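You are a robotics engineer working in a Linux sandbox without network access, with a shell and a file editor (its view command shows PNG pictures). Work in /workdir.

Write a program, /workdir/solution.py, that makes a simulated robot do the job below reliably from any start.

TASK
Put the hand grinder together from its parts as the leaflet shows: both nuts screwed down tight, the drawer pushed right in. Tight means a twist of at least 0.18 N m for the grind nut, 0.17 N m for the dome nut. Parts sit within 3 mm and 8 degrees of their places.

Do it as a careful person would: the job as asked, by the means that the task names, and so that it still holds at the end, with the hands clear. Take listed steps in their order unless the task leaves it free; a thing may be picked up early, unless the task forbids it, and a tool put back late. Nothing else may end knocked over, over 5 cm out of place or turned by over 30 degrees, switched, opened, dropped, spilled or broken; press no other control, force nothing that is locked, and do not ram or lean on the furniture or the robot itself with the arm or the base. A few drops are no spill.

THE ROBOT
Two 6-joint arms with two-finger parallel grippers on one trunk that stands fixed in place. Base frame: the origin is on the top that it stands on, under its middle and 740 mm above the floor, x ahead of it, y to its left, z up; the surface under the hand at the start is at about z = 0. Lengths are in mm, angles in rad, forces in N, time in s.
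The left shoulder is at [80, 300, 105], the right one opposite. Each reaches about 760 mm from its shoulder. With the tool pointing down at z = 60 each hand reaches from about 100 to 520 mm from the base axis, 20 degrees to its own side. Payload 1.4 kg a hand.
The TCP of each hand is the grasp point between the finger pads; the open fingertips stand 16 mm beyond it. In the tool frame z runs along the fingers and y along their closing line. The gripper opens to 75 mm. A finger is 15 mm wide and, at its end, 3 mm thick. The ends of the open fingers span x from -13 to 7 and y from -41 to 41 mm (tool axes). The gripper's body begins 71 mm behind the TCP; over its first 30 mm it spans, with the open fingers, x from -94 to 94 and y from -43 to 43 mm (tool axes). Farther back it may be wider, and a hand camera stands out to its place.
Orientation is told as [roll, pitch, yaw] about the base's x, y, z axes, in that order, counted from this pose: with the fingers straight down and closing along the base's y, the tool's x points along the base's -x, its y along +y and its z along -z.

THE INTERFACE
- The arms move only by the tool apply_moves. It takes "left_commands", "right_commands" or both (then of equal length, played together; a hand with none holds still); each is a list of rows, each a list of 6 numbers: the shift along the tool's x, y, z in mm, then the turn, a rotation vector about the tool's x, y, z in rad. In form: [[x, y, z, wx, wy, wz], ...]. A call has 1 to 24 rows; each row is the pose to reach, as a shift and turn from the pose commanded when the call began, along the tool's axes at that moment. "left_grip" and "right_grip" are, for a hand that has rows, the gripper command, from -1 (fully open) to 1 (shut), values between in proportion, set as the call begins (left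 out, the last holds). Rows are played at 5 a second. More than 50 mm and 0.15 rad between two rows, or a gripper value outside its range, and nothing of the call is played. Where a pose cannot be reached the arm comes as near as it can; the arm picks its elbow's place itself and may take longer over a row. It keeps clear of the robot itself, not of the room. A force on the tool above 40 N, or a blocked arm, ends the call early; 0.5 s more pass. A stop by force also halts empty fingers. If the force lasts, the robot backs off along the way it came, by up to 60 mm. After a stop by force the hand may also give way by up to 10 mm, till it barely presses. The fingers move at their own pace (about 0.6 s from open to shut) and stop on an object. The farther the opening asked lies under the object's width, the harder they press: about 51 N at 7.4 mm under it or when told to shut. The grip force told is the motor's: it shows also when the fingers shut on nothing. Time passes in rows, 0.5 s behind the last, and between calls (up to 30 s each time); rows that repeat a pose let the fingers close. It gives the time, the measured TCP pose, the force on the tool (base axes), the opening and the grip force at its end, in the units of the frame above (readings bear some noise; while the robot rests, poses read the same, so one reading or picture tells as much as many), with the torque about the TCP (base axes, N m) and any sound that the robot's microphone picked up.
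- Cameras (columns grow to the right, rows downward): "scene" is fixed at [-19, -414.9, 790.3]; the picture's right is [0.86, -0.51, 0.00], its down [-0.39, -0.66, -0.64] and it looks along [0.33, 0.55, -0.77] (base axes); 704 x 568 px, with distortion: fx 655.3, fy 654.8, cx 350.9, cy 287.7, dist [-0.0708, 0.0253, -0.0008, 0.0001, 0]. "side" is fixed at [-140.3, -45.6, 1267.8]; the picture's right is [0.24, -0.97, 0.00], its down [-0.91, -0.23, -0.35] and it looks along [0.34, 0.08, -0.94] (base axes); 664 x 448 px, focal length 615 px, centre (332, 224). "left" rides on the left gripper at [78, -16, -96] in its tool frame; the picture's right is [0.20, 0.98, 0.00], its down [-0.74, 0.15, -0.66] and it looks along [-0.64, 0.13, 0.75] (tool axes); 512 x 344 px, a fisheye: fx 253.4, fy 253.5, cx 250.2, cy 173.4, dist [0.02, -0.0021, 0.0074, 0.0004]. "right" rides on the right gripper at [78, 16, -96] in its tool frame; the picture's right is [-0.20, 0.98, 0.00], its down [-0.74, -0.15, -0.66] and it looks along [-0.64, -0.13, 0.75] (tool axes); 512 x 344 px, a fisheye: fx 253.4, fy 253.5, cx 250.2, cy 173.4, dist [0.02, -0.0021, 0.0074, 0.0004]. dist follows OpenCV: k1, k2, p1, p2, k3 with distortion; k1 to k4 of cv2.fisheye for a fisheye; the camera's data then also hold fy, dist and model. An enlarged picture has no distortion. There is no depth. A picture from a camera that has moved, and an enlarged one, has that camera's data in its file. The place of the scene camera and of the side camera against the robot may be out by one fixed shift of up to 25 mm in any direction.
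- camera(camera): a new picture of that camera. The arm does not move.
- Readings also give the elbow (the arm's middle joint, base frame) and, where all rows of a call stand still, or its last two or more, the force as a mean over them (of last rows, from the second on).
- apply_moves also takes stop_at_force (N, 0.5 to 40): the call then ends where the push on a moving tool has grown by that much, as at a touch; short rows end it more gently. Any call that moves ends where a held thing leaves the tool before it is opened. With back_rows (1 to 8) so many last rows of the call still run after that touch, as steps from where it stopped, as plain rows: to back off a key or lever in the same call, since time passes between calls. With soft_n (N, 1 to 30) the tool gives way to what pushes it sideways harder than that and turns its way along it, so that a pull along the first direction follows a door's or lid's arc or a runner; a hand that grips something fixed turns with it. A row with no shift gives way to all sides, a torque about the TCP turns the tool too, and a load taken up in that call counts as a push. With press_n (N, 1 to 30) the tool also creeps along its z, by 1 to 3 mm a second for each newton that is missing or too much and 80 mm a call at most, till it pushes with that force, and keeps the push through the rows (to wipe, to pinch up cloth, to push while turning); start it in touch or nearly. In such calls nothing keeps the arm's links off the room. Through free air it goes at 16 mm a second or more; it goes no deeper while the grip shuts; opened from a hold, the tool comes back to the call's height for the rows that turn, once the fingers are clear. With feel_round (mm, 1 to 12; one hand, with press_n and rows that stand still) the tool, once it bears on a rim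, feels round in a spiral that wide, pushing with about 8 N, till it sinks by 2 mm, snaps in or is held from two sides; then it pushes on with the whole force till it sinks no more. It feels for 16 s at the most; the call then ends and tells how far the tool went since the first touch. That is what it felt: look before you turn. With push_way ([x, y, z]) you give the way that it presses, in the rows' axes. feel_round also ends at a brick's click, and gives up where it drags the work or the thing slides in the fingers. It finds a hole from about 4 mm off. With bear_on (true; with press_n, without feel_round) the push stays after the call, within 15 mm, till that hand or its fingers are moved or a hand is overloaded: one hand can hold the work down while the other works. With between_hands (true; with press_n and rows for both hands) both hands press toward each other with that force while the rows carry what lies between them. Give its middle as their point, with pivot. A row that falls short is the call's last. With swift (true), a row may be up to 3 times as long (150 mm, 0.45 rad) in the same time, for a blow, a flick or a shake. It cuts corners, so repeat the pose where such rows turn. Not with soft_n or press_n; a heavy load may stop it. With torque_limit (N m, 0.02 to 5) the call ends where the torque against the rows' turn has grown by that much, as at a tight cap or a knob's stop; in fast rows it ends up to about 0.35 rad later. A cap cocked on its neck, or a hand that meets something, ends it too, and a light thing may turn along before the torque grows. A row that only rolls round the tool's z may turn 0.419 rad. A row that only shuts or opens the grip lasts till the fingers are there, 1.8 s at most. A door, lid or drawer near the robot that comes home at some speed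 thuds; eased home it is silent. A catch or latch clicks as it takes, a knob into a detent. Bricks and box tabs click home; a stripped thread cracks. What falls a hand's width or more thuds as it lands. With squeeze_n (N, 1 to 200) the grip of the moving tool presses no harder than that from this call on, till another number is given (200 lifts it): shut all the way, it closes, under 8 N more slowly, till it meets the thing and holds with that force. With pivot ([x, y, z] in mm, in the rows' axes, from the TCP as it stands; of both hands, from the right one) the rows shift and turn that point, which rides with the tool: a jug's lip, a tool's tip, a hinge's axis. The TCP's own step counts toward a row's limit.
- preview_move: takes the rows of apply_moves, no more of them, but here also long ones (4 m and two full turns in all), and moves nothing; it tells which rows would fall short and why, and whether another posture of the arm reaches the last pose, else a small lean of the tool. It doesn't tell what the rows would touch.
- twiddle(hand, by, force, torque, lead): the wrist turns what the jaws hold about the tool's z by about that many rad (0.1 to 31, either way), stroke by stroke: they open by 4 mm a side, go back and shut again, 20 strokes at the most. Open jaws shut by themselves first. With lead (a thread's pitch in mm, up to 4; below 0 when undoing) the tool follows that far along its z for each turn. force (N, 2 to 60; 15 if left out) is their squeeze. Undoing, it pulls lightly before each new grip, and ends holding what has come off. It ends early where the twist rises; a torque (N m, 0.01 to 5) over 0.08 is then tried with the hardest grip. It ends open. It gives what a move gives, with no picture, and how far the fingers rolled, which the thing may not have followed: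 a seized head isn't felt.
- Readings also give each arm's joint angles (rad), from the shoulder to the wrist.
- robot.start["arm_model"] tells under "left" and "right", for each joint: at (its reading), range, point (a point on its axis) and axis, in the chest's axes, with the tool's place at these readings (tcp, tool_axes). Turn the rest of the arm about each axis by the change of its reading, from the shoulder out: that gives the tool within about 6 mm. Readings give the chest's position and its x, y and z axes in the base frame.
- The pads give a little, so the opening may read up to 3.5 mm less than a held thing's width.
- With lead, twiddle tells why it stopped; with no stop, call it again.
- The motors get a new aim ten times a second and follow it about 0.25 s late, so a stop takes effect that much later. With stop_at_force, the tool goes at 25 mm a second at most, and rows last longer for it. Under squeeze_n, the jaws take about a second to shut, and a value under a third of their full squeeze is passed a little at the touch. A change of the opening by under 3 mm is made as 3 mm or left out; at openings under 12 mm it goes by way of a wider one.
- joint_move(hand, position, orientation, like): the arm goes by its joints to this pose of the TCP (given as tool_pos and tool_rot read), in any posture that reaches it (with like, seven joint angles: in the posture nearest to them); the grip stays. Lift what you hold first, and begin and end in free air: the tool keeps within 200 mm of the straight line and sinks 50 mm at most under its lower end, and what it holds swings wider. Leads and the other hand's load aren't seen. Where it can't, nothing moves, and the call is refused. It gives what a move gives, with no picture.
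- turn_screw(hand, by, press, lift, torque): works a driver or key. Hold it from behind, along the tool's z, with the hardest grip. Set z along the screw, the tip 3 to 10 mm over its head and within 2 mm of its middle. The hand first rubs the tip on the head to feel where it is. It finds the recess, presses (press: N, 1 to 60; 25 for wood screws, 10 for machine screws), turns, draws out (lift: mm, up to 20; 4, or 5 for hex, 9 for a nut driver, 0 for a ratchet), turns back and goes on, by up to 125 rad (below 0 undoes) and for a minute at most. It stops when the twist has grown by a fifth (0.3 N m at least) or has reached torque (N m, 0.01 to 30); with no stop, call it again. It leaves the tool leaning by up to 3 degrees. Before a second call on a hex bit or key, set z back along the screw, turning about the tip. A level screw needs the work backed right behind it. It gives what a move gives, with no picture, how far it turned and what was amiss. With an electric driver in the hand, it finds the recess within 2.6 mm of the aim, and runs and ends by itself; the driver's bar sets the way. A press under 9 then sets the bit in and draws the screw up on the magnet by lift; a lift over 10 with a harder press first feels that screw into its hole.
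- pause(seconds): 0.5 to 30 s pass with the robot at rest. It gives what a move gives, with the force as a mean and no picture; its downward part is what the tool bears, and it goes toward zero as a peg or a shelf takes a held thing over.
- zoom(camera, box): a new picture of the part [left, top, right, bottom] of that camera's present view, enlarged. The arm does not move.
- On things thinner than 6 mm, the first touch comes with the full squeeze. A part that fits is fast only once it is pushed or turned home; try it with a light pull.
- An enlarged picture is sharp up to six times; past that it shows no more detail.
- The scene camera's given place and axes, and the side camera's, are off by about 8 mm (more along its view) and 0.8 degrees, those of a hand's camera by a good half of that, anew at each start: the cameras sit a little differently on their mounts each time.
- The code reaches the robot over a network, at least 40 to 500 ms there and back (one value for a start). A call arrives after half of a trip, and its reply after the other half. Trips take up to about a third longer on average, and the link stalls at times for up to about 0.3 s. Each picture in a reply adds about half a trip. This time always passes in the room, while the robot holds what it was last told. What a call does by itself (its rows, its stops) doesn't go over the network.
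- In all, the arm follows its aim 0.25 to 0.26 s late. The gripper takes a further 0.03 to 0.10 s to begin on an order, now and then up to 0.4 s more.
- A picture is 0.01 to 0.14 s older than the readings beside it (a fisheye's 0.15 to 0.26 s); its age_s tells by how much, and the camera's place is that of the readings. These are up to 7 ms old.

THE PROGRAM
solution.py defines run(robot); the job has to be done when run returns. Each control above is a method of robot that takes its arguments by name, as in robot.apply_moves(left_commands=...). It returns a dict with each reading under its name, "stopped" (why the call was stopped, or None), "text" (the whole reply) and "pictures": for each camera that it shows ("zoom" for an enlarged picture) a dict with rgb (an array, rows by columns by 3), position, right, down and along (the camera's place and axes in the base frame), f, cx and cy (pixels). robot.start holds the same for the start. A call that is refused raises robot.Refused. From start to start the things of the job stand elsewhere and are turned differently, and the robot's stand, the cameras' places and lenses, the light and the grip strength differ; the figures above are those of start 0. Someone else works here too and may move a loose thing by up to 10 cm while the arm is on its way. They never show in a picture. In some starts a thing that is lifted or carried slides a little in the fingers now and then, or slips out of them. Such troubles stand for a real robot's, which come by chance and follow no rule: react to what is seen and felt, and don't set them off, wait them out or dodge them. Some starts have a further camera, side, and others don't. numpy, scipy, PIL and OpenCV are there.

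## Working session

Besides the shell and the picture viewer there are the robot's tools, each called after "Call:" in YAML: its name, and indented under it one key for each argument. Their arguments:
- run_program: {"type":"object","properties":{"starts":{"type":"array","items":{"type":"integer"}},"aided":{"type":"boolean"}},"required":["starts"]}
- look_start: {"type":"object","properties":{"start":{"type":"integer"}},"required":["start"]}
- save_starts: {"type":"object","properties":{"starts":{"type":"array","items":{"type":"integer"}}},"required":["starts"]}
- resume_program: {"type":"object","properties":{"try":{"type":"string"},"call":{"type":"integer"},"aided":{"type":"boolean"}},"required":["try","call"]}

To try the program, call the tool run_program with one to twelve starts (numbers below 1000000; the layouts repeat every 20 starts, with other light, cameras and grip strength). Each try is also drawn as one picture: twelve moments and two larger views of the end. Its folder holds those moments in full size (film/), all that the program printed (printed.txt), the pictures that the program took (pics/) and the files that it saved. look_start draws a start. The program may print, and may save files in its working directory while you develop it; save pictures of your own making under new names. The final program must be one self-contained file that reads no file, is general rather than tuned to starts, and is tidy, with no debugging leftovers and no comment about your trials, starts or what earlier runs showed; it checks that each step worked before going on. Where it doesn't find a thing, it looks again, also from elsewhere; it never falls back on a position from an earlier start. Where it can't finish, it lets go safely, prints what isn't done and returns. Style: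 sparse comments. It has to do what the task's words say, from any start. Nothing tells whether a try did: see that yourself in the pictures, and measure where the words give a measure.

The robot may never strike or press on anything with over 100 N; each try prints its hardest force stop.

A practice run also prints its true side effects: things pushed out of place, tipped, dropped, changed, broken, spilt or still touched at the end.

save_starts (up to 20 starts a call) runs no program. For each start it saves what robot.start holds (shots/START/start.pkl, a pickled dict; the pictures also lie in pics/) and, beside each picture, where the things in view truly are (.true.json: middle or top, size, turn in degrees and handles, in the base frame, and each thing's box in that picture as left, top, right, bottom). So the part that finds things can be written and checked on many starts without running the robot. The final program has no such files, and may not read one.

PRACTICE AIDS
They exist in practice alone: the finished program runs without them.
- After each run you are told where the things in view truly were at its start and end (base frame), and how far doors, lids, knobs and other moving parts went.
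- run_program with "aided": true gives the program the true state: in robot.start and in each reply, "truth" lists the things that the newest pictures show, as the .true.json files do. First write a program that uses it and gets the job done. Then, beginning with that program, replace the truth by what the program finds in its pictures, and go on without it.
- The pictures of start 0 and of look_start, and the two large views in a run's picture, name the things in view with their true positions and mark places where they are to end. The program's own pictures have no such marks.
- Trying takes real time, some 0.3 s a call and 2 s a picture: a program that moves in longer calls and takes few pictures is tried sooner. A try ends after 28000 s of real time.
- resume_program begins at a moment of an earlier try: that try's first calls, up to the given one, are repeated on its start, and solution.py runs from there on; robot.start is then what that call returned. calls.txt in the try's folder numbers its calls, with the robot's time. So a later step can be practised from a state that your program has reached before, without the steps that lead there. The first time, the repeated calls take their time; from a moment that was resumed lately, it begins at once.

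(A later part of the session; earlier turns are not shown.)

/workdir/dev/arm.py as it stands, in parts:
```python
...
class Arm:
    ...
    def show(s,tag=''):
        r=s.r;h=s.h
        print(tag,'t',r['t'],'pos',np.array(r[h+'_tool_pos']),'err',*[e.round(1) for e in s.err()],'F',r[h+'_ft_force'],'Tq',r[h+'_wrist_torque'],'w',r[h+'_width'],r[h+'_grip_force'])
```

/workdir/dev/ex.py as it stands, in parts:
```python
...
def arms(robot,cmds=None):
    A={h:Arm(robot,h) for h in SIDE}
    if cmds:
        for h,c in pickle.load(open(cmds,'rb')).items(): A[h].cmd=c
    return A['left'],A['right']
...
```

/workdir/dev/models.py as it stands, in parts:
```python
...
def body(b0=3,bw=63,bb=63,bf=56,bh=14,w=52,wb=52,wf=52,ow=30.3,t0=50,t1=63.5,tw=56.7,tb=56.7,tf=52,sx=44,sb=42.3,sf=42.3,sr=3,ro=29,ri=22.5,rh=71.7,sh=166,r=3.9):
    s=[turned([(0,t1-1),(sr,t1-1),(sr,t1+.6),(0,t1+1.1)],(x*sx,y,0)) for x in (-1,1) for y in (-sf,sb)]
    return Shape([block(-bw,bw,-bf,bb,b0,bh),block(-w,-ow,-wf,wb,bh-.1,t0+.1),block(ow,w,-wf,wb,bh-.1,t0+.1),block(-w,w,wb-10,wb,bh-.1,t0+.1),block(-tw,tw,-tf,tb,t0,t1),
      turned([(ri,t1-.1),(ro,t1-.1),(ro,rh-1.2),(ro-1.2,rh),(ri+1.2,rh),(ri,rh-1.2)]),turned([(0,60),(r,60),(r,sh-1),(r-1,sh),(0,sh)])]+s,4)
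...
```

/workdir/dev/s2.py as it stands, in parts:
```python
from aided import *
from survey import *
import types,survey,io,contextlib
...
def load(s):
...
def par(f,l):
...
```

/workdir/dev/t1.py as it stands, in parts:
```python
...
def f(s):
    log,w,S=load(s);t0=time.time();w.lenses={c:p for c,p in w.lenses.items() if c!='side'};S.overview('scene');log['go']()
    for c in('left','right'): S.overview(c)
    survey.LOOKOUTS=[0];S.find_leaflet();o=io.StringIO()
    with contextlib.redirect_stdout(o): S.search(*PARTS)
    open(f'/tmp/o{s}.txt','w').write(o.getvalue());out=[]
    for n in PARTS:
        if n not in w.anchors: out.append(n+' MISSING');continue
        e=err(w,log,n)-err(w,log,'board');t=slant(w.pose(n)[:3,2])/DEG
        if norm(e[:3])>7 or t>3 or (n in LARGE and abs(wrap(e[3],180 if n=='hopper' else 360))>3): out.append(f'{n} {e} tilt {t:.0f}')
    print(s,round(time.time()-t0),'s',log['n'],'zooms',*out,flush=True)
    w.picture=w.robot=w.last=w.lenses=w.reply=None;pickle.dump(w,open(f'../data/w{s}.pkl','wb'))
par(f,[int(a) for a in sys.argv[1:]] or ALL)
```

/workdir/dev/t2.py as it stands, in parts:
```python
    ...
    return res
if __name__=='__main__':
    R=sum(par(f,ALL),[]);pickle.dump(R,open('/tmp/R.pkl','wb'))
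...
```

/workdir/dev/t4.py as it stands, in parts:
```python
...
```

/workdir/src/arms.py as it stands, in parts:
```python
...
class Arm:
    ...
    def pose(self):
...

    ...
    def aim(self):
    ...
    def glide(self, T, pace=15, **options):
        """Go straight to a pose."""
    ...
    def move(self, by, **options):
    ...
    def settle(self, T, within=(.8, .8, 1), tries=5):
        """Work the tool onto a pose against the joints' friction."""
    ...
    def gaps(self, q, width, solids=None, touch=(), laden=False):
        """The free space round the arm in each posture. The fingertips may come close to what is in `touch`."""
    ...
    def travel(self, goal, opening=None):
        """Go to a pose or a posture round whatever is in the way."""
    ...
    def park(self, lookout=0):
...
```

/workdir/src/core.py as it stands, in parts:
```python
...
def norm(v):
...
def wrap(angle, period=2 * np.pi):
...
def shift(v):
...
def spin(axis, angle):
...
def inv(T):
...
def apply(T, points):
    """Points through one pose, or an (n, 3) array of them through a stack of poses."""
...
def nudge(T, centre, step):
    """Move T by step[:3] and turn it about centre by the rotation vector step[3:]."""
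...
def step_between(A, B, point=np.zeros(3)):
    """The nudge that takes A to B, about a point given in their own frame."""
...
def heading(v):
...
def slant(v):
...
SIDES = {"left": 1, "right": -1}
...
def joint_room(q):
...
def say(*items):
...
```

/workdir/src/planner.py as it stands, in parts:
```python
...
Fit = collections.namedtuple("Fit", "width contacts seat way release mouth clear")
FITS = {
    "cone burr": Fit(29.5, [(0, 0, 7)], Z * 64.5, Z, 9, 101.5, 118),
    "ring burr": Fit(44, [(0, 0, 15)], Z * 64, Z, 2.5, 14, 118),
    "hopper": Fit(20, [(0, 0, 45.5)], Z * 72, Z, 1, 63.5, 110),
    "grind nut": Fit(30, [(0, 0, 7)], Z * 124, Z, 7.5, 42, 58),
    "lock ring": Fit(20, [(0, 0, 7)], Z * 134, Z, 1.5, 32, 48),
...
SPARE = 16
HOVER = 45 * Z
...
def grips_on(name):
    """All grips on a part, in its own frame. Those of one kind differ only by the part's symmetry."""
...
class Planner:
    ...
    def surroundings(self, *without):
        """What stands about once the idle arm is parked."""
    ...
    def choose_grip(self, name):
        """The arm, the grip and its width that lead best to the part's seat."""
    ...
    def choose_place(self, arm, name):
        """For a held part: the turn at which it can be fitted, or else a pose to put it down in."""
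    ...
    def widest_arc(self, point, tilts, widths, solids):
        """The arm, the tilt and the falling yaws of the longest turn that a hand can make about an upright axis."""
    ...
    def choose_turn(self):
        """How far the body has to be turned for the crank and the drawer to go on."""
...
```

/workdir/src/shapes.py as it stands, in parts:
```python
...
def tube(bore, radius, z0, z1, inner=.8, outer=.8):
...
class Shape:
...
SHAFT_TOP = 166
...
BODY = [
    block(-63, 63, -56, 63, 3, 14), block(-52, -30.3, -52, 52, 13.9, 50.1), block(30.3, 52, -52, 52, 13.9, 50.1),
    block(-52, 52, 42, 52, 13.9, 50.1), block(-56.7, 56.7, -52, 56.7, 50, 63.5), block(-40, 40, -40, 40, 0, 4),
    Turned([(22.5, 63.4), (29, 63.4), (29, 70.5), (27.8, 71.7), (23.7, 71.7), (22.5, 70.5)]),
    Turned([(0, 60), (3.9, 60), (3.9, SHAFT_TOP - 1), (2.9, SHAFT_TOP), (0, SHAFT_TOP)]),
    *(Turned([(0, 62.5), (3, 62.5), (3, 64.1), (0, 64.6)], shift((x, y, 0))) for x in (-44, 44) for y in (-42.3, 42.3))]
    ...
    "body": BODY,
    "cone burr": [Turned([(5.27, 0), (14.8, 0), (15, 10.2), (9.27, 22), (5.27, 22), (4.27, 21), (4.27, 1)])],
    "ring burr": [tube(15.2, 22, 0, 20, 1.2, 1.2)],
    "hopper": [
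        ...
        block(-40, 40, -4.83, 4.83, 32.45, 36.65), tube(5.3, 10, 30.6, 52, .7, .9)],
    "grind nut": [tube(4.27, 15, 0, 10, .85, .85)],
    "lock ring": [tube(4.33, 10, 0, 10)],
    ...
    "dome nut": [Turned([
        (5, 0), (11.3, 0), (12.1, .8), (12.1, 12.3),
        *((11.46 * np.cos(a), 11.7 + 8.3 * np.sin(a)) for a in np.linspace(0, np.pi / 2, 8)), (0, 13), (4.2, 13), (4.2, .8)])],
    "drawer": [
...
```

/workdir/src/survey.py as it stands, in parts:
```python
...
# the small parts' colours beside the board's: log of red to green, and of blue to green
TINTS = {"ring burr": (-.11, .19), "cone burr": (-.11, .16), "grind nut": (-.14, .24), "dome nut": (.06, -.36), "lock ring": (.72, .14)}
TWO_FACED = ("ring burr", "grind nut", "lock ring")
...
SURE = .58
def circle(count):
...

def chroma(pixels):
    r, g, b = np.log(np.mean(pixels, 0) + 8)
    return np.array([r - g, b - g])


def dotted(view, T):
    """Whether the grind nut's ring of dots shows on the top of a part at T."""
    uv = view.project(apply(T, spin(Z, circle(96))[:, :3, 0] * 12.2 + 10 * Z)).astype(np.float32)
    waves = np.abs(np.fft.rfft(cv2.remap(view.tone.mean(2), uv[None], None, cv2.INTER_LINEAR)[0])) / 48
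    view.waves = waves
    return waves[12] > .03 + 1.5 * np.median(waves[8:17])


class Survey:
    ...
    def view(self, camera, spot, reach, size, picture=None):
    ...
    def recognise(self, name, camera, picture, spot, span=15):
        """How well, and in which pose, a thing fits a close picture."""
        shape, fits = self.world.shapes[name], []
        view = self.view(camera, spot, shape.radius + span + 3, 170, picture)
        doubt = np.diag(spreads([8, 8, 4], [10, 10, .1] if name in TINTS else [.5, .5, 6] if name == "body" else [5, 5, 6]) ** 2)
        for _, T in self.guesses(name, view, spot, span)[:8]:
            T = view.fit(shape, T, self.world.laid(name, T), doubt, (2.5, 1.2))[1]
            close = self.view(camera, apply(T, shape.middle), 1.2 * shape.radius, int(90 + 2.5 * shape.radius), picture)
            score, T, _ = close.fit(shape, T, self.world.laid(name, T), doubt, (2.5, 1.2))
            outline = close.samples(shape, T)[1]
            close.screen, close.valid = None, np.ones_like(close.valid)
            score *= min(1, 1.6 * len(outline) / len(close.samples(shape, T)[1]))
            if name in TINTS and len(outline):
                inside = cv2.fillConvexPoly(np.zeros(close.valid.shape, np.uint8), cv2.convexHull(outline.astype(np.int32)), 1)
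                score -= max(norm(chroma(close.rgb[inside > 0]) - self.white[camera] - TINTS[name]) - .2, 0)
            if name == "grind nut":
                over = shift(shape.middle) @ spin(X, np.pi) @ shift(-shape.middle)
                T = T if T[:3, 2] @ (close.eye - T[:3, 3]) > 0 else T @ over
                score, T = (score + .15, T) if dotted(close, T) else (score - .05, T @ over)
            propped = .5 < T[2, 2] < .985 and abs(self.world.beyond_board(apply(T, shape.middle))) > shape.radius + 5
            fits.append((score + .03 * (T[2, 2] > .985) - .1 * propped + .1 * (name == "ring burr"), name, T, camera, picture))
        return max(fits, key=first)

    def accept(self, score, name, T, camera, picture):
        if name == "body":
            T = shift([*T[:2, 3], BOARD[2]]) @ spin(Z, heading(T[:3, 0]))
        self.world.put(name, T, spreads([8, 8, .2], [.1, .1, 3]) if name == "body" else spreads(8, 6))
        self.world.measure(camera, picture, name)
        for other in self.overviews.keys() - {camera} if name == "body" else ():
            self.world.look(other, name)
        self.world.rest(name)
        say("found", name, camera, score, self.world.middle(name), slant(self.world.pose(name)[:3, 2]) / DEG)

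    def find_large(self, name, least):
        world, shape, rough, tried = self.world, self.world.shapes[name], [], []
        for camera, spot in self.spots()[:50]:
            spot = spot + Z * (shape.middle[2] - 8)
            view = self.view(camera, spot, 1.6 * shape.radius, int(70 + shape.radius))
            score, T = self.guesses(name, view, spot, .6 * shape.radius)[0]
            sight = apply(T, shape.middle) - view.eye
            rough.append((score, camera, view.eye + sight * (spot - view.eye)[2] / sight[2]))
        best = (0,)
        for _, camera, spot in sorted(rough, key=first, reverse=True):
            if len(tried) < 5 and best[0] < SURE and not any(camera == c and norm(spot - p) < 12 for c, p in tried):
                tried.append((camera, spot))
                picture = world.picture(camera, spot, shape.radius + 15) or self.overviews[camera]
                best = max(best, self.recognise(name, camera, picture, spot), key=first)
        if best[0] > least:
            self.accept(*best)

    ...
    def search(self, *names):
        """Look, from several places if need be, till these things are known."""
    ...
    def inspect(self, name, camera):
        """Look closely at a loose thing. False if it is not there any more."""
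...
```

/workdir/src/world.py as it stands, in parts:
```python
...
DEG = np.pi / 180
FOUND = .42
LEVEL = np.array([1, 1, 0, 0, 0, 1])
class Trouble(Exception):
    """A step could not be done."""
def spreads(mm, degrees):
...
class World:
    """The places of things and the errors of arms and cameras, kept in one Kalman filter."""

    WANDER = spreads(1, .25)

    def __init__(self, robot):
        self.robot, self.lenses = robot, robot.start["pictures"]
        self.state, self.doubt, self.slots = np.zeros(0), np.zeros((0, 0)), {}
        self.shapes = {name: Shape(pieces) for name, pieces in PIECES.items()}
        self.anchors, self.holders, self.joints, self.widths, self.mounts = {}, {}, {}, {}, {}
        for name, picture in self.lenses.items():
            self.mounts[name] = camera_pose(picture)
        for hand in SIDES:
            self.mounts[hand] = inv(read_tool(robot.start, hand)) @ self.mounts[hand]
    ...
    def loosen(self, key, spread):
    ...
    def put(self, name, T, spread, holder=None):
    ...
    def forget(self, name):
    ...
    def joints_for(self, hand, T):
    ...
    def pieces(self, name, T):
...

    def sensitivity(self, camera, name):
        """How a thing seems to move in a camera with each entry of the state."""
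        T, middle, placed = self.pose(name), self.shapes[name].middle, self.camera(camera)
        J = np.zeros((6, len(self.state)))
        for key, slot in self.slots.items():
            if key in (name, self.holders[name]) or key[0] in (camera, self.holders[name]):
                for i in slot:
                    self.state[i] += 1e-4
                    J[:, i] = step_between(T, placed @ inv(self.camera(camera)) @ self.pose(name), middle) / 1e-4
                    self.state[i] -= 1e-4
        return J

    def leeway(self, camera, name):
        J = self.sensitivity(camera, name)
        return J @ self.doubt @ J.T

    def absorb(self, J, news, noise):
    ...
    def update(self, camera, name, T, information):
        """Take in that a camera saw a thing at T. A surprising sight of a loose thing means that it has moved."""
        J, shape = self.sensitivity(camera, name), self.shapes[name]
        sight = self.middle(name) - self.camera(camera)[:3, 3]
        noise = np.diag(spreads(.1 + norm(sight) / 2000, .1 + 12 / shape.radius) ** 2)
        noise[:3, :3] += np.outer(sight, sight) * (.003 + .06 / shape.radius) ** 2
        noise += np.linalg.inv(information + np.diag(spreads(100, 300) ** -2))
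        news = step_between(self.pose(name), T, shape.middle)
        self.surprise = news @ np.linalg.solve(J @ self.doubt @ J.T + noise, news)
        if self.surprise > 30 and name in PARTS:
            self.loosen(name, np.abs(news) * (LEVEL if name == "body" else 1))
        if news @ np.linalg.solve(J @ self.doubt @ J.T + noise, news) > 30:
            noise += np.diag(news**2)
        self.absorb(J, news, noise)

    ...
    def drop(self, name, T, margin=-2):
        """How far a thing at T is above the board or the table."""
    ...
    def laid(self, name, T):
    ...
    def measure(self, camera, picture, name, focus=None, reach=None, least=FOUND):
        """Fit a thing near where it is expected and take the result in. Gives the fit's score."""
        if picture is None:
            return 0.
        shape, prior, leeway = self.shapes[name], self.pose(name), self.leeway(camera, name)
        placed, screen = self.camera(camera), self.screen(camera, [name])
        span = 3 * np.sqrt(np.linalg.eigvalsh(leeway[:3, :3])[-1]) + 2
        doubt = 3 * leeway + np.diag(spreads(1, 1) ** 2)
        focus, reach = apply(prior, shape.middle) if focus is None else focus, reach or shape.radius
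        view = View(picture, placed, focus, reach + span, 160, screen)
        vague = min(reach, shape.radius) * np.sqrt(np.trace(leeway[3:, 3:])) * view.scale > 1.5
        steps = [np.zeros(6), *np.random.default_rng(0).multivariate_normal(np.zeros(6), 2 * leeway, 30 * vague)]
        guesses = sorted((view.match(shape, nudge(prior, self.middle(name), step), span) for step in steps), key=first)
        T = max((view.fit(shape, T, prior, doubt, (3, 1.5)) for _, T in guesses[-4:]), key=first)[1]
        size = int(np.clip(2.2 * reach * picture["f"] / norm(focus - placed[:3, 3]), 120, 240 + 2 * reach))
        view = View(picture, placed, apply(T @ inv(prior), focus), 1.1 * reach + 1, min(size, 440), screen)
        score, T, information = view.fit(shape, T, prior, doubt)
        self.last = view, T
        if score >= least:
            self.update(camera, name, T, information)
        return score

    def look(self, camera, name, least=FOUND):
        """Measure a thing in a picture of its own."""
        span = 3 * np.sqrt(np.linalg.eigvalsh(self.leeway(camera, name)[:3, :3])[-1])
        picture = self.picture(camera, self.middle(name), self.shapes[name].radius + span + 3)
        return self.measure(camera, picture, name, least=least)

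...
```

```bash
cd /workdir/src && python3 - <<'E'
s=open('shapes.py').read()
s=s.replace("(14.8, 0), (15, 10.2), (9.27, 22)","(14.2, 0), (14.4, 10.2), (9.1, 22)").replace("tube(15.2, 22, 0, 20, 1.2, 1.2)","tube(15.1, 21.75, 0, 20, 1.2, 1.1)")
s=s.replace("tube(4.27, 15, 0, 10, .85, .85)","tube(4.27, 14.8, 0, 10, .85, .85)").replace("(5, 0), (11.3, 0), (12.1, .8), (12.1, 12.3),","(5, 0), (11.1, 0), (11.85, .8), (11.85, 12.3),").replace("11.46 * np","11.2 * np")
open('shapes.py','w').write(s)
s=open('world.py').read()
s=s.replace("(.003 + .06 / shape.radius)","(.004 + .2 / shape.radius)")
open('world.py','w').write(s)
s=open('survey.py').read()
s=s.replace("len(tried) < 5 and best[0] < SURE and","len(tried) < 5 and best[0] < .7 and")
s=s.replace('''        self.world.put(name, T, spreads([8, 8, .2], [.1, .1, 3]) if name == "body" else spreads(8, 6))''','''        self.world.put(name, T, spreads([8, 8, .2], [.1, .1, 3]) if name == "body" else spreads([8, 8, 5], 6))
        self.world.rest(name)''')
open('survey.py','w').write(s)
s=open('planner.py').read()
s=s.replace("Fit(29.5,","Fit(29,")
open('planner.py','w').write(s)
E
cat > job.py <<'E'
from planner import *

# ---------------------------------------------------------------- the job

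PITCH = 1.25
CRANK_LEAD = 4 * DEG
PECKS = [(0, 0), (0, 0), *(1.8 * spin(Z, circle(6))[:, :2, 0]), *(3.4 * spin(Z, circle(8))[:, :2, 0])]


class Job:
    def __init__(self, robot):
        self.world = World(robot)
        self.arms = [Arm(self.world, hand) for hand in SIDES]
        self.survey, self.planner = Survey(self.world, self.arms), Planner(self.world, self.arms)

    def other(self, arm):
        return self.arms[arm is self.arms[0]]

    def cameras(self, arm):
        return [self.other(arm).hand, arm.hand, *sorted(self.world.lenses.keys() - SIDES.keys())]

    def find(self, *names):
        if not self.survey.search(*names):
            raise Trouble("not found: " + ", ".join(name for name in names if name not in self.world.anchors))

    def place(self, name, out=0, turn=0):
        """A part's pose so far out from its seat."""
        return self.world.pose("body") @ shift(FITS[name].seat + FITS[name].way * out) @ spin(Z, turn)

    def misfit(self, name):
        """How far a part is out along its way, how far beside that way, and its tilt and turn against the body."""
        T, way = inv(self.place(name)) @ self.world.pose(name), FITS[name].way
        turn = 0 if name in TINTS else wrap(heading(T[:3, 0]), np.pi * (1 if name == "hopper" else 2))
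        return T[:3, 3] @ way, norm(np.cross(T[:3, 3], way)), slant(T[:3, 2]), turn

    def check_body(self, arm):
        """Make sure where the body is. False if it had to be searched for."""
        world = self.world
        world.loosen("body", spreads(1.5, 1) * LEVEL)
        for camera in self.cameras(arm):
            score = world.look(camera, "body", least=.48)
            say("body", camera, score, world.surprise)
            if score > .48:
                return True
        self.survey.find_body_again()
        return False

    def check_held(self, arm, name):
        if arm.load != name or arm.width < 5:
            self.world.forget(name)
            raise Trouble(f"the {name} is not in the hand")

    def look_in_hand(self, arm, name):
        """Measure how the part sits in the fingers, however far it has slid."""
        world, shape = self.world, self.world.shapes[name]
        self.check_held(arm, name)
        world.loosen(name, spreads(1.5, 3))
        for camera in (arm.hand, self.other(arm).hand):
            picture = world.picture(camera, world.middle(name), shape.radius + 12) or world.picture(camera)
            score = world.measure(camera, picture, name)
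            say("in hand", camera, score, world.surprise, apply(inv(arm.pose), world.middle(name)), slant(world.pose(name)[:3, 2]) / DEG)
            if score < FOUND:
                world.loosen(name, spreads(3, 8))
                score = world.measure(camera, picture, name)
            if score > FOUND:
                break

    def take(self, name):
        world = self.world
        arm, grip, width = self.planner.choose_grip(name)
        planned = world.pose(name) @ grip
        self.planner.failures.append((arm.hand, planned))
        self.other(arm).park()
        arm.travel(shift(HOVER) @ planned, min(width + SPARE, 75))
        if world.holders[name] != "body":
            if not self.survey.inspect(name, arm.hand):
                self.planner.failures.pop()
                world.forget(name)
                raise Trouble(f"the {name} is not where it was")
            change = step_between(planned, world.pose(name) @ grip)
            if norm(change[:3]) > 12 or norm(change[3:]) > 8 * DEG:
                self.planner.failures.pop()
                return None
            arm.glide(shift(14 * Z) @ world.pose(name) @ grip, hold=1)
            world.loosen(name, spreads(.5, 1))
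            score = world.look(arm.hand, name, least=.35)
            say("low look", score, world.surprise, step_between(planned, world.pose(name) @ grip))
            if score < .3:
                raise Trouble(f"the {name} does not show between the fingers")
        goal = world.pose(name) @ grip
        arm.glide(shift(2 * Z) @ goal, pace=8, hold=1)
        arm.settle(goal, (1.5, 1.5, .8))
        say("at grip", step_between(goal, arm.pose))
        arm.grip(0, 6, squeeze_n=25)
        say("width", arm.width)
        if not width - 5 < arm.width < width + 2:
            world.loosen(name, spreads(4, 6))
            raise Trouble(f"the {name} was not gripped")
        # the pads centre the part and turn it flat against them
        T = world.pose(name) @ grip
        closing, pad = arm.pose[:3, 1], apply(T, (2, 0, 12))
        T = nudge(T, pad, np.r_[closing * (closing @ (arm.pose[:3, 3] - pad)), np.cross(T[:3, 1], closing)])
        on_shaft = world.holders[name] == "body"
        world.put(name, T @ inv(grip), spreads(1, 2), arm.hand)
        arm.move(Z * (FITS[name].clear - self.misfit(name)[0]) if on_shaft else HOVER, hold=1)
        self.check_held(arm, name)
        self.planner.failures.pop()
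        return arm

    def let_go(self, arm, name, holder, away):
        T = self.world.pose(name)
        arm.grip(min(arm.width + 14, 75), 4)
        self.world.put(name, T, spreads(3, 5), holder)
        arm.move(away, pace=20)

    def put_down(self, arm, name, T):
        goal = shift(Z) @ T @ inv(self.world.pose(name)) @ arm.pose
        arm.travel(shift(HOVER) @ goal)
        self.look_in_hand(arm, name)
        goal = shift(Z * (1 - self.world.drop(name, self.world.pose(name)))) @ arm.pose
        goal[2, 3] += max(self.world.drop_of_fingers(goal), 0) if False else 0
        arm.glide(shift(3 * Z) @ goal, pace=10, hold=1)
        arm.settle(goal, (4, 4, 1))
        self.let_go(arm, name, None, HOVER)
        if not self.survey.inspect(name, arm.hand):
            self.world.forget(name)

    def sight(self, arm, name, cameras):
        """Measure a held part against the shaft's top or the drawer's opening, till their offset is sure."""
        world, shape = self.world, self.world.shapes[name]
        target, reach = ((0, -52, 32), 45) if name == "drawer" else ((0, 0, SHAFT_TOP - 12), 22)
        for k, camera in enumerate(cameras):
            focus, middle = apply(world.pose("body"), target), world.middle(name)
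            picture = world.picture(camera, (focus + middle) / 2, norm(focus - middle) / 2 + max(shape.radius, reach) + 6)
            scores = world.measure(camera, picture, "body", focus, reach), world.surprise, world.measure(camera, picture, name), world.surprise
            say("sight", camera, np.array(scores), apply(inv(self.place(name)), world.pose(name)[:3, 3]), world.uncertainty(name, "body"))
            if k and world.uncertainty(name, "body") < .7:
                break

    def mount(self, arm, name, turn):
        world, fit = self.world, FITS[name]
        turn += CRANK_LEAD * (name == "crank")

        def tool(out, aside=(0, 0)):
            across = np.c_[X, np.cross(X, fit.way)] @ aside
            return shift(world.pose("body")[:3, :3] @ across) @ self.place(name, out, turn) @ inv(world.pose(name)) @ arm.pose

        if not self.check_body(arm):
            return
        self.planner.failures.append((arm.hand, tool(fit.release)))
        arm.travel(tool(fit.clear))
        self.check_held(arm, name)
        if not self.check_body(arm):
            return
        world.loosen(name, spreads(1.5, 3))
        self.sight(arm, name, self.cameras(arm))
        arm.glide(tool(fit.clear), pace=8)
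        lift = np.array([0, -1.5]) * (name == "drawer")
        for k, aside in enumerate(PECKS + lift):
            arm.glide(tool(fit.mouth + 5, aside), pace=12, hold=1)
            arm.settle(tool(fit.mouth + 5, aside))
            if k < 2:
                world.loosen(name, spreads(.3 + k, .5 + 2 * k))
                self.sight(arm, name, self.cameras(arm))
                arm.settle(tool(fit.mouth + 4, aside))
            depth = max(fit.mouth - 9, fit.release)
            arm.move(world.pose("body")[:3, :3] @ fit.way * (depth - 2 - self.misfit(name)[0]), pace=3, hold=1)
            self.check_held(arm, name)
            say("peck", aside, depth, np.array(self.misfit(name)))
            if self.misfit(name)[0] < (fit.mouth + depth) / 2:
                break
        else:
            arm.glide(tool(fit.clear))
            raise Trouble(f"the {name} does not go on")
        self.planner.failures.pop()
        if depth > fit.release:
            arm.glide(tool(fit.release, aside), pace=7, hold=1)
        if self.misfit(name)[0] > fit.release + 1:
            arm.move(world.pose("body")[:3, :3] @ fit.way * -3, pace=2, hold=1)
        say("lowered", np.array(self.misfit(name)))
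        self.check_held(arm, name)
        self.let_go(arm, name, "body", HOVER - 30 * world.pose("body")[:3, 1] if name == "drawer" else Z * (fit.clear - fit.release))
        self.look_at_seat(arm, name, fit.release * (name in ("drawer", "grind nut", "dome nut")))

    def look_at_seat(self, arm, name, out=None):
        """Measure a part on the body: where it should have sunk to, or else where it was last known."""
        world, last = self.world, self.world.pose(name)
        way = world.pose("body")[:3, :3] @ FITS[name].way
        for T in [last] if out is None else [shift(way * (out - self.misfit(name)[0])) @ last, last]:
            world.put(name, T, spreads(1.5 + 2 * np.abs(way), 4), "body")
            seen = 0
            for camera in self.cameras(arm):
                picture = world.picture(camera, world.middle(name), 75)
                scores = world.measure(camera, picture, "body", world.middle(name), 70), world.measure(camera, picture, name)
                seen += min(scores) > FOUND
                say("seat", name, camera, np.array(scores), np.array(self.misfit(name)) / [1, 1, DEG, DEG], world.uncertainty(name, "body"))
                if seen > 1:
                    break
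            if seen:
                return True
        return False

    def is_on(self, name):
        if self.world.holders[name] != "body":
            return False
        out, aside, tilt, turn = self.misfit(name)
        if name in ("drawer", "grind nut", "dome nut"):
            return out < FITS[name].release + (15 if name == "drawer" else 2.5) and aside < 5
        return out < 2.5 and aside < 3 and tilt < (10 if name == "crank" else 6) * DEG and abs(turn - CRANK_LEAD * (name == "crank")) < 6 * DEG

    def recover(self):
        """Get the hands up and clear; a part that is still held stays held."""
        for arm in self.arms:
            if arm.load and arm.width < 5:
                self.world.forget(arm.load)
            with contextlib.suppress(Trouble):
                if not arm.load and self.world.reply[arm.hand + "_grip_force"] > 3:
                    arm.grip(min(arm.width + 14, 75))
                arm.rise()

    def retry(self, step, *details, tries=8):
        """Repeat a step till it reports that it is done."""
        for _ in range(tries):
            try:
                if step(*details):
                    return
            except (Trouble, self.world.robot.Refused) as trouble:
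                print("Trying again:", trouble)
                self.recover()
        raise Trouble("it did not work in several tries")

    def fit(self, name):
        world = self.world
        self.find("body", name)
        if self.is_on(name):
            return True
        if name in ("ring burr", "lock ring") and world.pose(name)[2, 2] < 0 and not world.holders[name]:
            world.put(name, turned_over(world.shapes[name], world.pose(name)), spreads(3, 5))
        arm = next((arm for arm in self.arms if arm.load == name), None) or self.take(name)
        if arm:
            self.look_in_hand(arm, name)
            turn, rest = self.planner.choose_place(arm, name)
            if rest is None:
                self.mount(arm, name, turn)
            else:
                self.put_down(arm, name, rest)
        return name in world.anchors and self.is_on(name)
E
python3 - <<'E'
s=open('job.py').read()
s=s.replace("        goal[2, 3] += max(self.world.drop_of_fingers(goal), 0) if False else 0\n","")
open('job.py','w').write(s)
s=open('survey.py').read()
s=s.replace('''                over = shift(shape.middle) @ spin(X, np.pi) @ shift(-shape.middle)
                T = T if T[:3, 2] @ (close.eye - T[:3, 3]) > 0 else T @ over
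                score, T = (score + .15, T) if dotted(close, T) else (score - .05, T @ over)''','''                T = T if T[:3, 2] @ (close.eye - T[:3, 3]) > 0 else turned_over(shape, T)
                score, T = (score + .15, T) if dotted(close, T) else (score - .05, turned_over(shape, T))''')
s=s.replace('''def chroma(''','''def turned_over(shape, T):
    return T @ shift(shape.middle) @ spin(X, np.pi) @ shift(-shape.middle)


def chroma(''').replace("    view.waves = waves\n","")
s+='''
    def find_body_again(self):
        """Search for the body, with all that is on it."""
        world, bare = self.world, self.world.shapes["body"]
        self.park(0)
        on = {name: inv(world.pose("body")) @ world.pose(name) for name in world.anchors if world.holders[name] == "body"}
        world.shapes["body"] = Shape(sum((world.pieces(*item) for item in on.items()), BODY))
        world.shapes["body"].middle = bare.middle
        for name in ("body", *on):
            world.forget(name)
        found = self.search("body")
        world.shapes["body"] = bare
        if not found:
            raise Trouble("the body was not found")
        for name, T in on.items():
            world.put(name, world.pose("body") @ T, spreads(1, 2), "body")
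'''
open('survey.py','w').write(s)
s=open('world.py').read()
s=s.replace('''    def sensitivity(self, camera, name):
        """How a thing seems to move in a camera with each entry of the state."""
        T, middle, placed = self.pose(name), self.shapes[name].middle, self.camera(camera)''','''    def sensitivity(self, viewer, name):
        """How a thing seems to move, from a camera or another thing, with each entry of the state."""
        frame = self.camera if viewer in self.mounts else self.pose
        T, middle, placed = self.pose(name), self.shapes[name].middle, frame(viewer)''')
s=s.replace("if key in (name, self.holders[name]) or key[0] in (camera, self.holders[name]):","if key in (name, viewer, self.holders[name]) or key[0] in (viewer, self.holders[name]):")
s=s.replace("placed @ inv(self.camera(camera)) @ self.pose(name), middle)","placed @ inv(frame(viewer)) @ self.pose(name), middle)")
s=s.replace('''    def leeway(self, camera, name):
        J = self.sensitivity(camera, name)
        return J @ self.doubt @ J.T
''','''    def leeway(self, viewer, name):
        J = self.sensitivity(viewer, name)
        return J @ self.doubt @ J.T

    def uncertainty(self, name, viewer):
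        return np.sqrt(np.linalg.eigvalsh(self.leeway(viewer, name)[:3, :3])[-1])
''')
s=s.replace('''        span = 3 * np.sqrt(np.linalg.eigvalsh(self.leeway(camera, name)[:3, :3])[-1])
        picture = self.picture(camera, self.middle(name), self.shapes[name].radius + span + 3)''','''        picture = self.picture(camera, self.middle(name), self.shapes[name].radius + 3 * self.uncertainty(name, camera) + 3)''')
s=s.replace("    WANDER = spreads(1, .25)\n","    WANDER = spreads(1, .25)\n    surprise = 0.\n")
s=s.replace("        self.last = view, T\n","        trace(camera, name, view, shape, T, score)\n")
open('world.py','w').write(s)
s=open('core.py').read()
s+='''

TRACES = []


def trace(*items):
    for hook in TRACES:
        hook(*items)
'''
open('core.py','w').write(s)
s=open('arms.py').read()
s+='''
    def rise(self):
        """Go straight up till there is room."""
        q = self.world.joints_for(self.hand, shift(Z * np.arange(0, 140, 10)[:, None]) @ self.aim())
        q = q[np.cumprod(joint_room(q) > .02) > 0]
        if len(q):
            self.move(Z * 10 * np.minimum(self.gaps(q, self.width, laden=True), 20).argmax())
'''
open('arms.py','w').write(s)
E
cd ../dev; OMP_NUM_THREADS=1 python3 t4.py; (OMP_NUM_THREADS=1 python3 t1.py 20 21 22 23 24 26 29 30 31 32 33 39 > /tmp/t1.txt 2>&1; sort /tmp/t1.txt | sed 's/  */ /g')
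```

```text
body 33 [0.64 0.71 0.74] [-0.63 -0.15  0.64]
cone burr 21 [0.54 0.6  0.64] [-2.98  0.89  2.82]
ring burr 23 [0.52 0.55 0.61] [-1.16 -0.09  1.51]
hopper 32 [0.58 0.65 0.77] [-0.57 -0.17  1.5 ]
grind nut 31 [0.47 0.5  0.57] [-3.75  0.24  1.59]
lock ring 33 [0.6  0.67 0.71] [-0.41  0.14  1.23]
crank 23 [0.64 0.7  0.76] [-1.61 -0.93 -0.42]
dome nut 21 [0.59 0.65 0.78] [-2.43  0.58  1.46]
drawer 34 [0.53 0.6  0.68] [0.27 0.66 1.19]
20 65 s 17 zooms cone burr [ 9. 6. -0. -176.5] tilt 0 ring burr [10. 2. -0. -3.5] tilt 25 hopper [ 11. 1. -16. -1.6] tilt 0 grind nut [ 7. 5. 0. -4.5] tilt 0 lock ring [ 6. 5. -0. 31.8] tilt 0
21 63 s 16 zooms cone burr [-1. 0. 1. 68.] tilt 88
22 61 s 14 zooms ring burr [ 1. 0. 1. -21.4] tilt 19 grind nut [ 0. -2. 7. 106.9] tilt 34
23 62 s 19 zooms cone burr [ -3. 1. -2. 108.7] tilt 25 dome nut MISSING
24 67 s 19 zooms crank [-2. 2. 0. 1.3] tilt 74
26 63 s 15 zooms
29 57 s 16 zooms cone burr [ 2. 0. -1. 124.4] tilt 27 grind nut [0. 2. 2. 7.8] tilt 11 lock ring [ -1. 1. 0. -134.6] tilt 51
30 59 s 16 zooms cone burr [ 0. 0. -0. 0.3] tilt 180 ring burr [ -2. -3. 5. -99.2] tilt 16
31 57 s 14 zooms dome nut [ 4. -2. -0. -4.3] tilt 149
32 62 s 17 zooms
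33 63 s 15 zooms crank [-1. -1. 0. -0.5] tilt 12
39 64 s 15 zooms cone burr [ -3. -2. -4. -75.2] tilt 24
```

```bash
cd /workdir/dev; cat > t5.py <<'E'
from s2 import *
from planner import *
import planner
planner.say=lambda *a:None
def setup(s):
    w=pickle.load(open(f'../data/w{s}.pkl','rb'));Arm.take_command=lambda self:None;A=[Arm(w,h) for h in SIDES]
    for n in PARTS:
        if n in w.anchors: w.put(n,w.laid(n,w.pose(n)),spreads(1,1))
    return w,A,Planner(w,A)
def f(s):
    w,A,P=setup(s);t0=time.time();a=P.choose_turn();out=[f'{s} turn {a/DEG:.0f} ({time.time()-t0:.0f}s)'];w.put('body',w.pose('body')@spin(Z,a),spreads(1,1))
    for n,fit in FITS.items():
        o=n[:4]+':'
        try:
          for k in range(4):
            if n not in w.anchors: o+='missing';break
            arm,G,wd=P.choose_grip(n);T=w.pose(n);q0=w.joints[arm.hand];w.joints[arm.hand]=w.joints_for(arm.hand,T@G);w.widths[arm.hand]=wd-1;w.put(n,T,spreads(1,1),arm.hand)
            turn,rest=P.choose_place(arm,n);o+=f'{arm.hand[0]}{slant(-G[:3,2])/DEG:.0f}/{slant(-(T@G)[:3,2])/DEG:.0f}'+('F' if wd!=fit.width else '')
            w.joints[arm.hand]=q0
            if rest is None: break
            w.put(n,rest,spreads(1,1));o+=f'>({rest[0,3]:.0f},{rest[1,3]:.0f})'
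        except Trouble as e: o+='FAIL '+str(e)
        w.put(n,w.pose('body')@shift(fit.seat),spreads(1,1),'body')
        if 'nut' in n:
            sol=P.surroundings(n);arm,tilt,yaws=P.widest_arc(apply(w.pose(n),Z*(7 if n[0]=='g' else 8.5)),(.55,.7,.85),(fit.width,fit.width+14),sol)
            o+=f' arc {arm and arm.hand[0]} {tilt} {np.ptp(yaws) if len(yaws) else 0:.1f}'
        out.append(o)
    print(*out,f'{time.time()-t0:.0f}s',flush=True)
if __name__=='__main__': par(f,[int(a) for a in sys.argv[1:]])
E
OMP_NUM_THREADS=1 timeout 570 python3 t5.py 20 21 22 23 24 26 29 30 31 32 33 39 2>&1 | sort | tail -20
```

```text
20 turn 90 (4s) cone:l40/40 ring:l50/37 hopp:l40/40 grin:r30/30 arc r 0.85 2.4 lock:r30/30 cran:l20/20>(286,157)l40/40 dome:l40/40 arc l 0.85 2.2 draw:r10/10>(235,-79)l40/40 28s
21 turn 0 (0s) cone:l110/22>(290,-155)r60/30 ring:l40/40 hopp:l40/40 grin:l30/30 arc l 0.7 2.4 lock:l30/30 cran:l0/0>(243,24)l40/40 dome:l30/30 arc l 0.85 2.2 draw:r10/10>(310,-26)r50/50 52s
22 turn 0 (0s) cone:l40/40 ring:l50/38 hopp:l40/40 grin:l40/12 arc r 0.7 2.6 lock:l30/30 cran:l20/20>(332,156)l40/40 dome:r30/30 arc l 0.85 2.3 draw:r40/40>(265,165)l40/40 20s
23 turn 0 (0s) cone:FAIL the cone burr cannot be gripped ring:l40/40 hopp:l40/40 grin:l30/30 arc l 0.7 2.6 lock:l30/30 cran:r20/20>(286,-112)r40/40 dome:missing arc l 0.85 2.4 draw:l40/40 17s
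24 turn 0 (0s) cone:l40/40 ring:l40/40 hopp:l40/40 grin:r30/30 arc l 0.7 2.6 lock:l40/40 cran:l90/16 dome:l30/30 arc l 0.85 2.4 draw:l40/40 8s
26 turn -120 (4s) cone:l40/40 ring:r40/40 hopp:l40/40 grin:l30/30 arc l 0.7 2.4 lock:l30/30 cran:l0/0>(228,156)r40/40 dome:l30/30 arc l 0.85 2.2 draw:l40/40>(250,105)r40/40 26s
29 turn 0 (0s) cone:l40/15 ring:l40/40 hopp:l40/40 grin:r30/19 arc l 0.7 2.6 lock:r60/17 cran:l20/20>(348,246)r40/40 dome:r40/40 arc l 0.85 2.4 draw:r40/40 31s
30 turn 90 (4s) cone:l140/40>(274,145)l120/30>(230,-95)r70/20 ring:l40/35 hopp:l40/40 grin:l30/30 arc l 0.7 2.6 lock:l30/30 cran:l30/30 dome:l30/30 arc l 0.85 2.3 draw:r40/40>(235,90)l40/40 83s
31 turn 0 (0s) cone:l40/40 ring:l40/40 hopp:l40/40 grin:l30/30 arc l 0.85 2.4 lock:l30/30 cran:l40/40 dome:r130/20>(280,-115)r80/10 arc l 0.85 2.2 draw:r50/50 49s
32 turn 0 (0s) cone:r40/40 ring:l40/40 hopp:l40/40 grin:l30/30 arc l 0.7 2.4 lock:l30/30 cran:r30/30>(229,-127)r40/40 dome:l30/30 arc r 0.85 2.2 draw:l40/40 15s
33 turn 0 (0s) cone:l40/40 ring:l40/40 hopp:l40/40 grin:r40/40 arc l 0.7 2.6 lock:r40/40 cran:l10/4>(228,-24)r40/40 dome:l30/30 arc l 0.85 2.4 draw:l40/40>(269,-75)r40/40 21s
39 turn 0 (0s) cone:r30/9 ring:r40/40 hopp:l40/40 grin:l30/30 arc l 0.7 2.6 lock:l30/30 cran:l40/40 dome:l30/30 arc l 0.7 2.4 draw:l50/50 8s
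```

```bash
cd /workdir/dev; cat > t6.py <<'E'
from t5 import *
w,A,P=setup(23);n='cone burr';g=grips_on(n);T=w.pose(n);print(T);sol=P.surroundings(n)
for arm in A:
    q=w.joints_for(arm.hand,T@g.poses);qh=w.joints_for(arm.hand,shift(HOVER)@T@g.poses);i=np.flatnonzero((joint_room(q)>.05)&(joint_room(qh)>.05));print(arm.hand,len(i))
    base=arm.gaps(q[i],45,{'board':sol['board']},['board']);i=i[base>2];print(len(i))
    if not len(i): continue
    G=np.array([arm.gaps(q[i],45,{'x':[p]},['board']) for p in sol['left' if arm.hand=='right' else 'right']]);al=arm.gaps(q[i],45,sol,['board'])
    for k in np.argsort(-al)[:5]: print(al[k].round(1),G[:,k].round(),q[i[k]],slant(-(T@g.poses[i[k]])[:3,2])/DEG,slant(-g.poses[i[k]][:3,2])/DEG,g.widths[i[k]],{m[:5]:arm.gaps(q[i[k:k+1]],45,{m:p},['board'])[0].round() for m,p in sol.items() if m in('trunk','ring burr','crank')})
E
python3 t6.py; python3 - <<'E'
import cv2,numpy as np
a=cv2.imread('/workdir/shots/3/pics/000_side.png');b=cv2.imread('/workdir/shots/3/pics/000_scene.png')
cv2.imwrite('/workdir/pics/m.png',np.hstack([cv2.resize(x,(int(x.shape[1]*450/x.shape[0]),450)) for x in(a,b)]))
E
```

```text
[[ -0.91   0.02  -0.42 148.68]
 [  0.    -1.    -0.06 277.91]
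 [ -0.42  -0.05   0.91   6.02]
 [  0.     0.     0.     1.  ]]
left 400
0
right 139
2
-3.2 [11. 11. 11. 11. 11. 11. 11. -3. 10. 11. 11.] [ 1.31  0.99  0.83  0.89 -0.62 -1.35] 41.685835804169116 59.99999999999999 29.0 {'crank': np.float64(11.0), 'ring ': np.float64(11.0), 'trunk': np.float64(11.0)}
-29.2 [ 10.  10.  10.  10.  10.  10.  10. -29. -29.  10.  10.] [ 1.26  1.03  0.78  0.98 -0.29  1.71] 24.220346003961662 40.00000000000001 29.0 {'crank': np.float64(10.0), 'ring ': np.float64(10.0), 'trunk': np.float64(10.0)}
```

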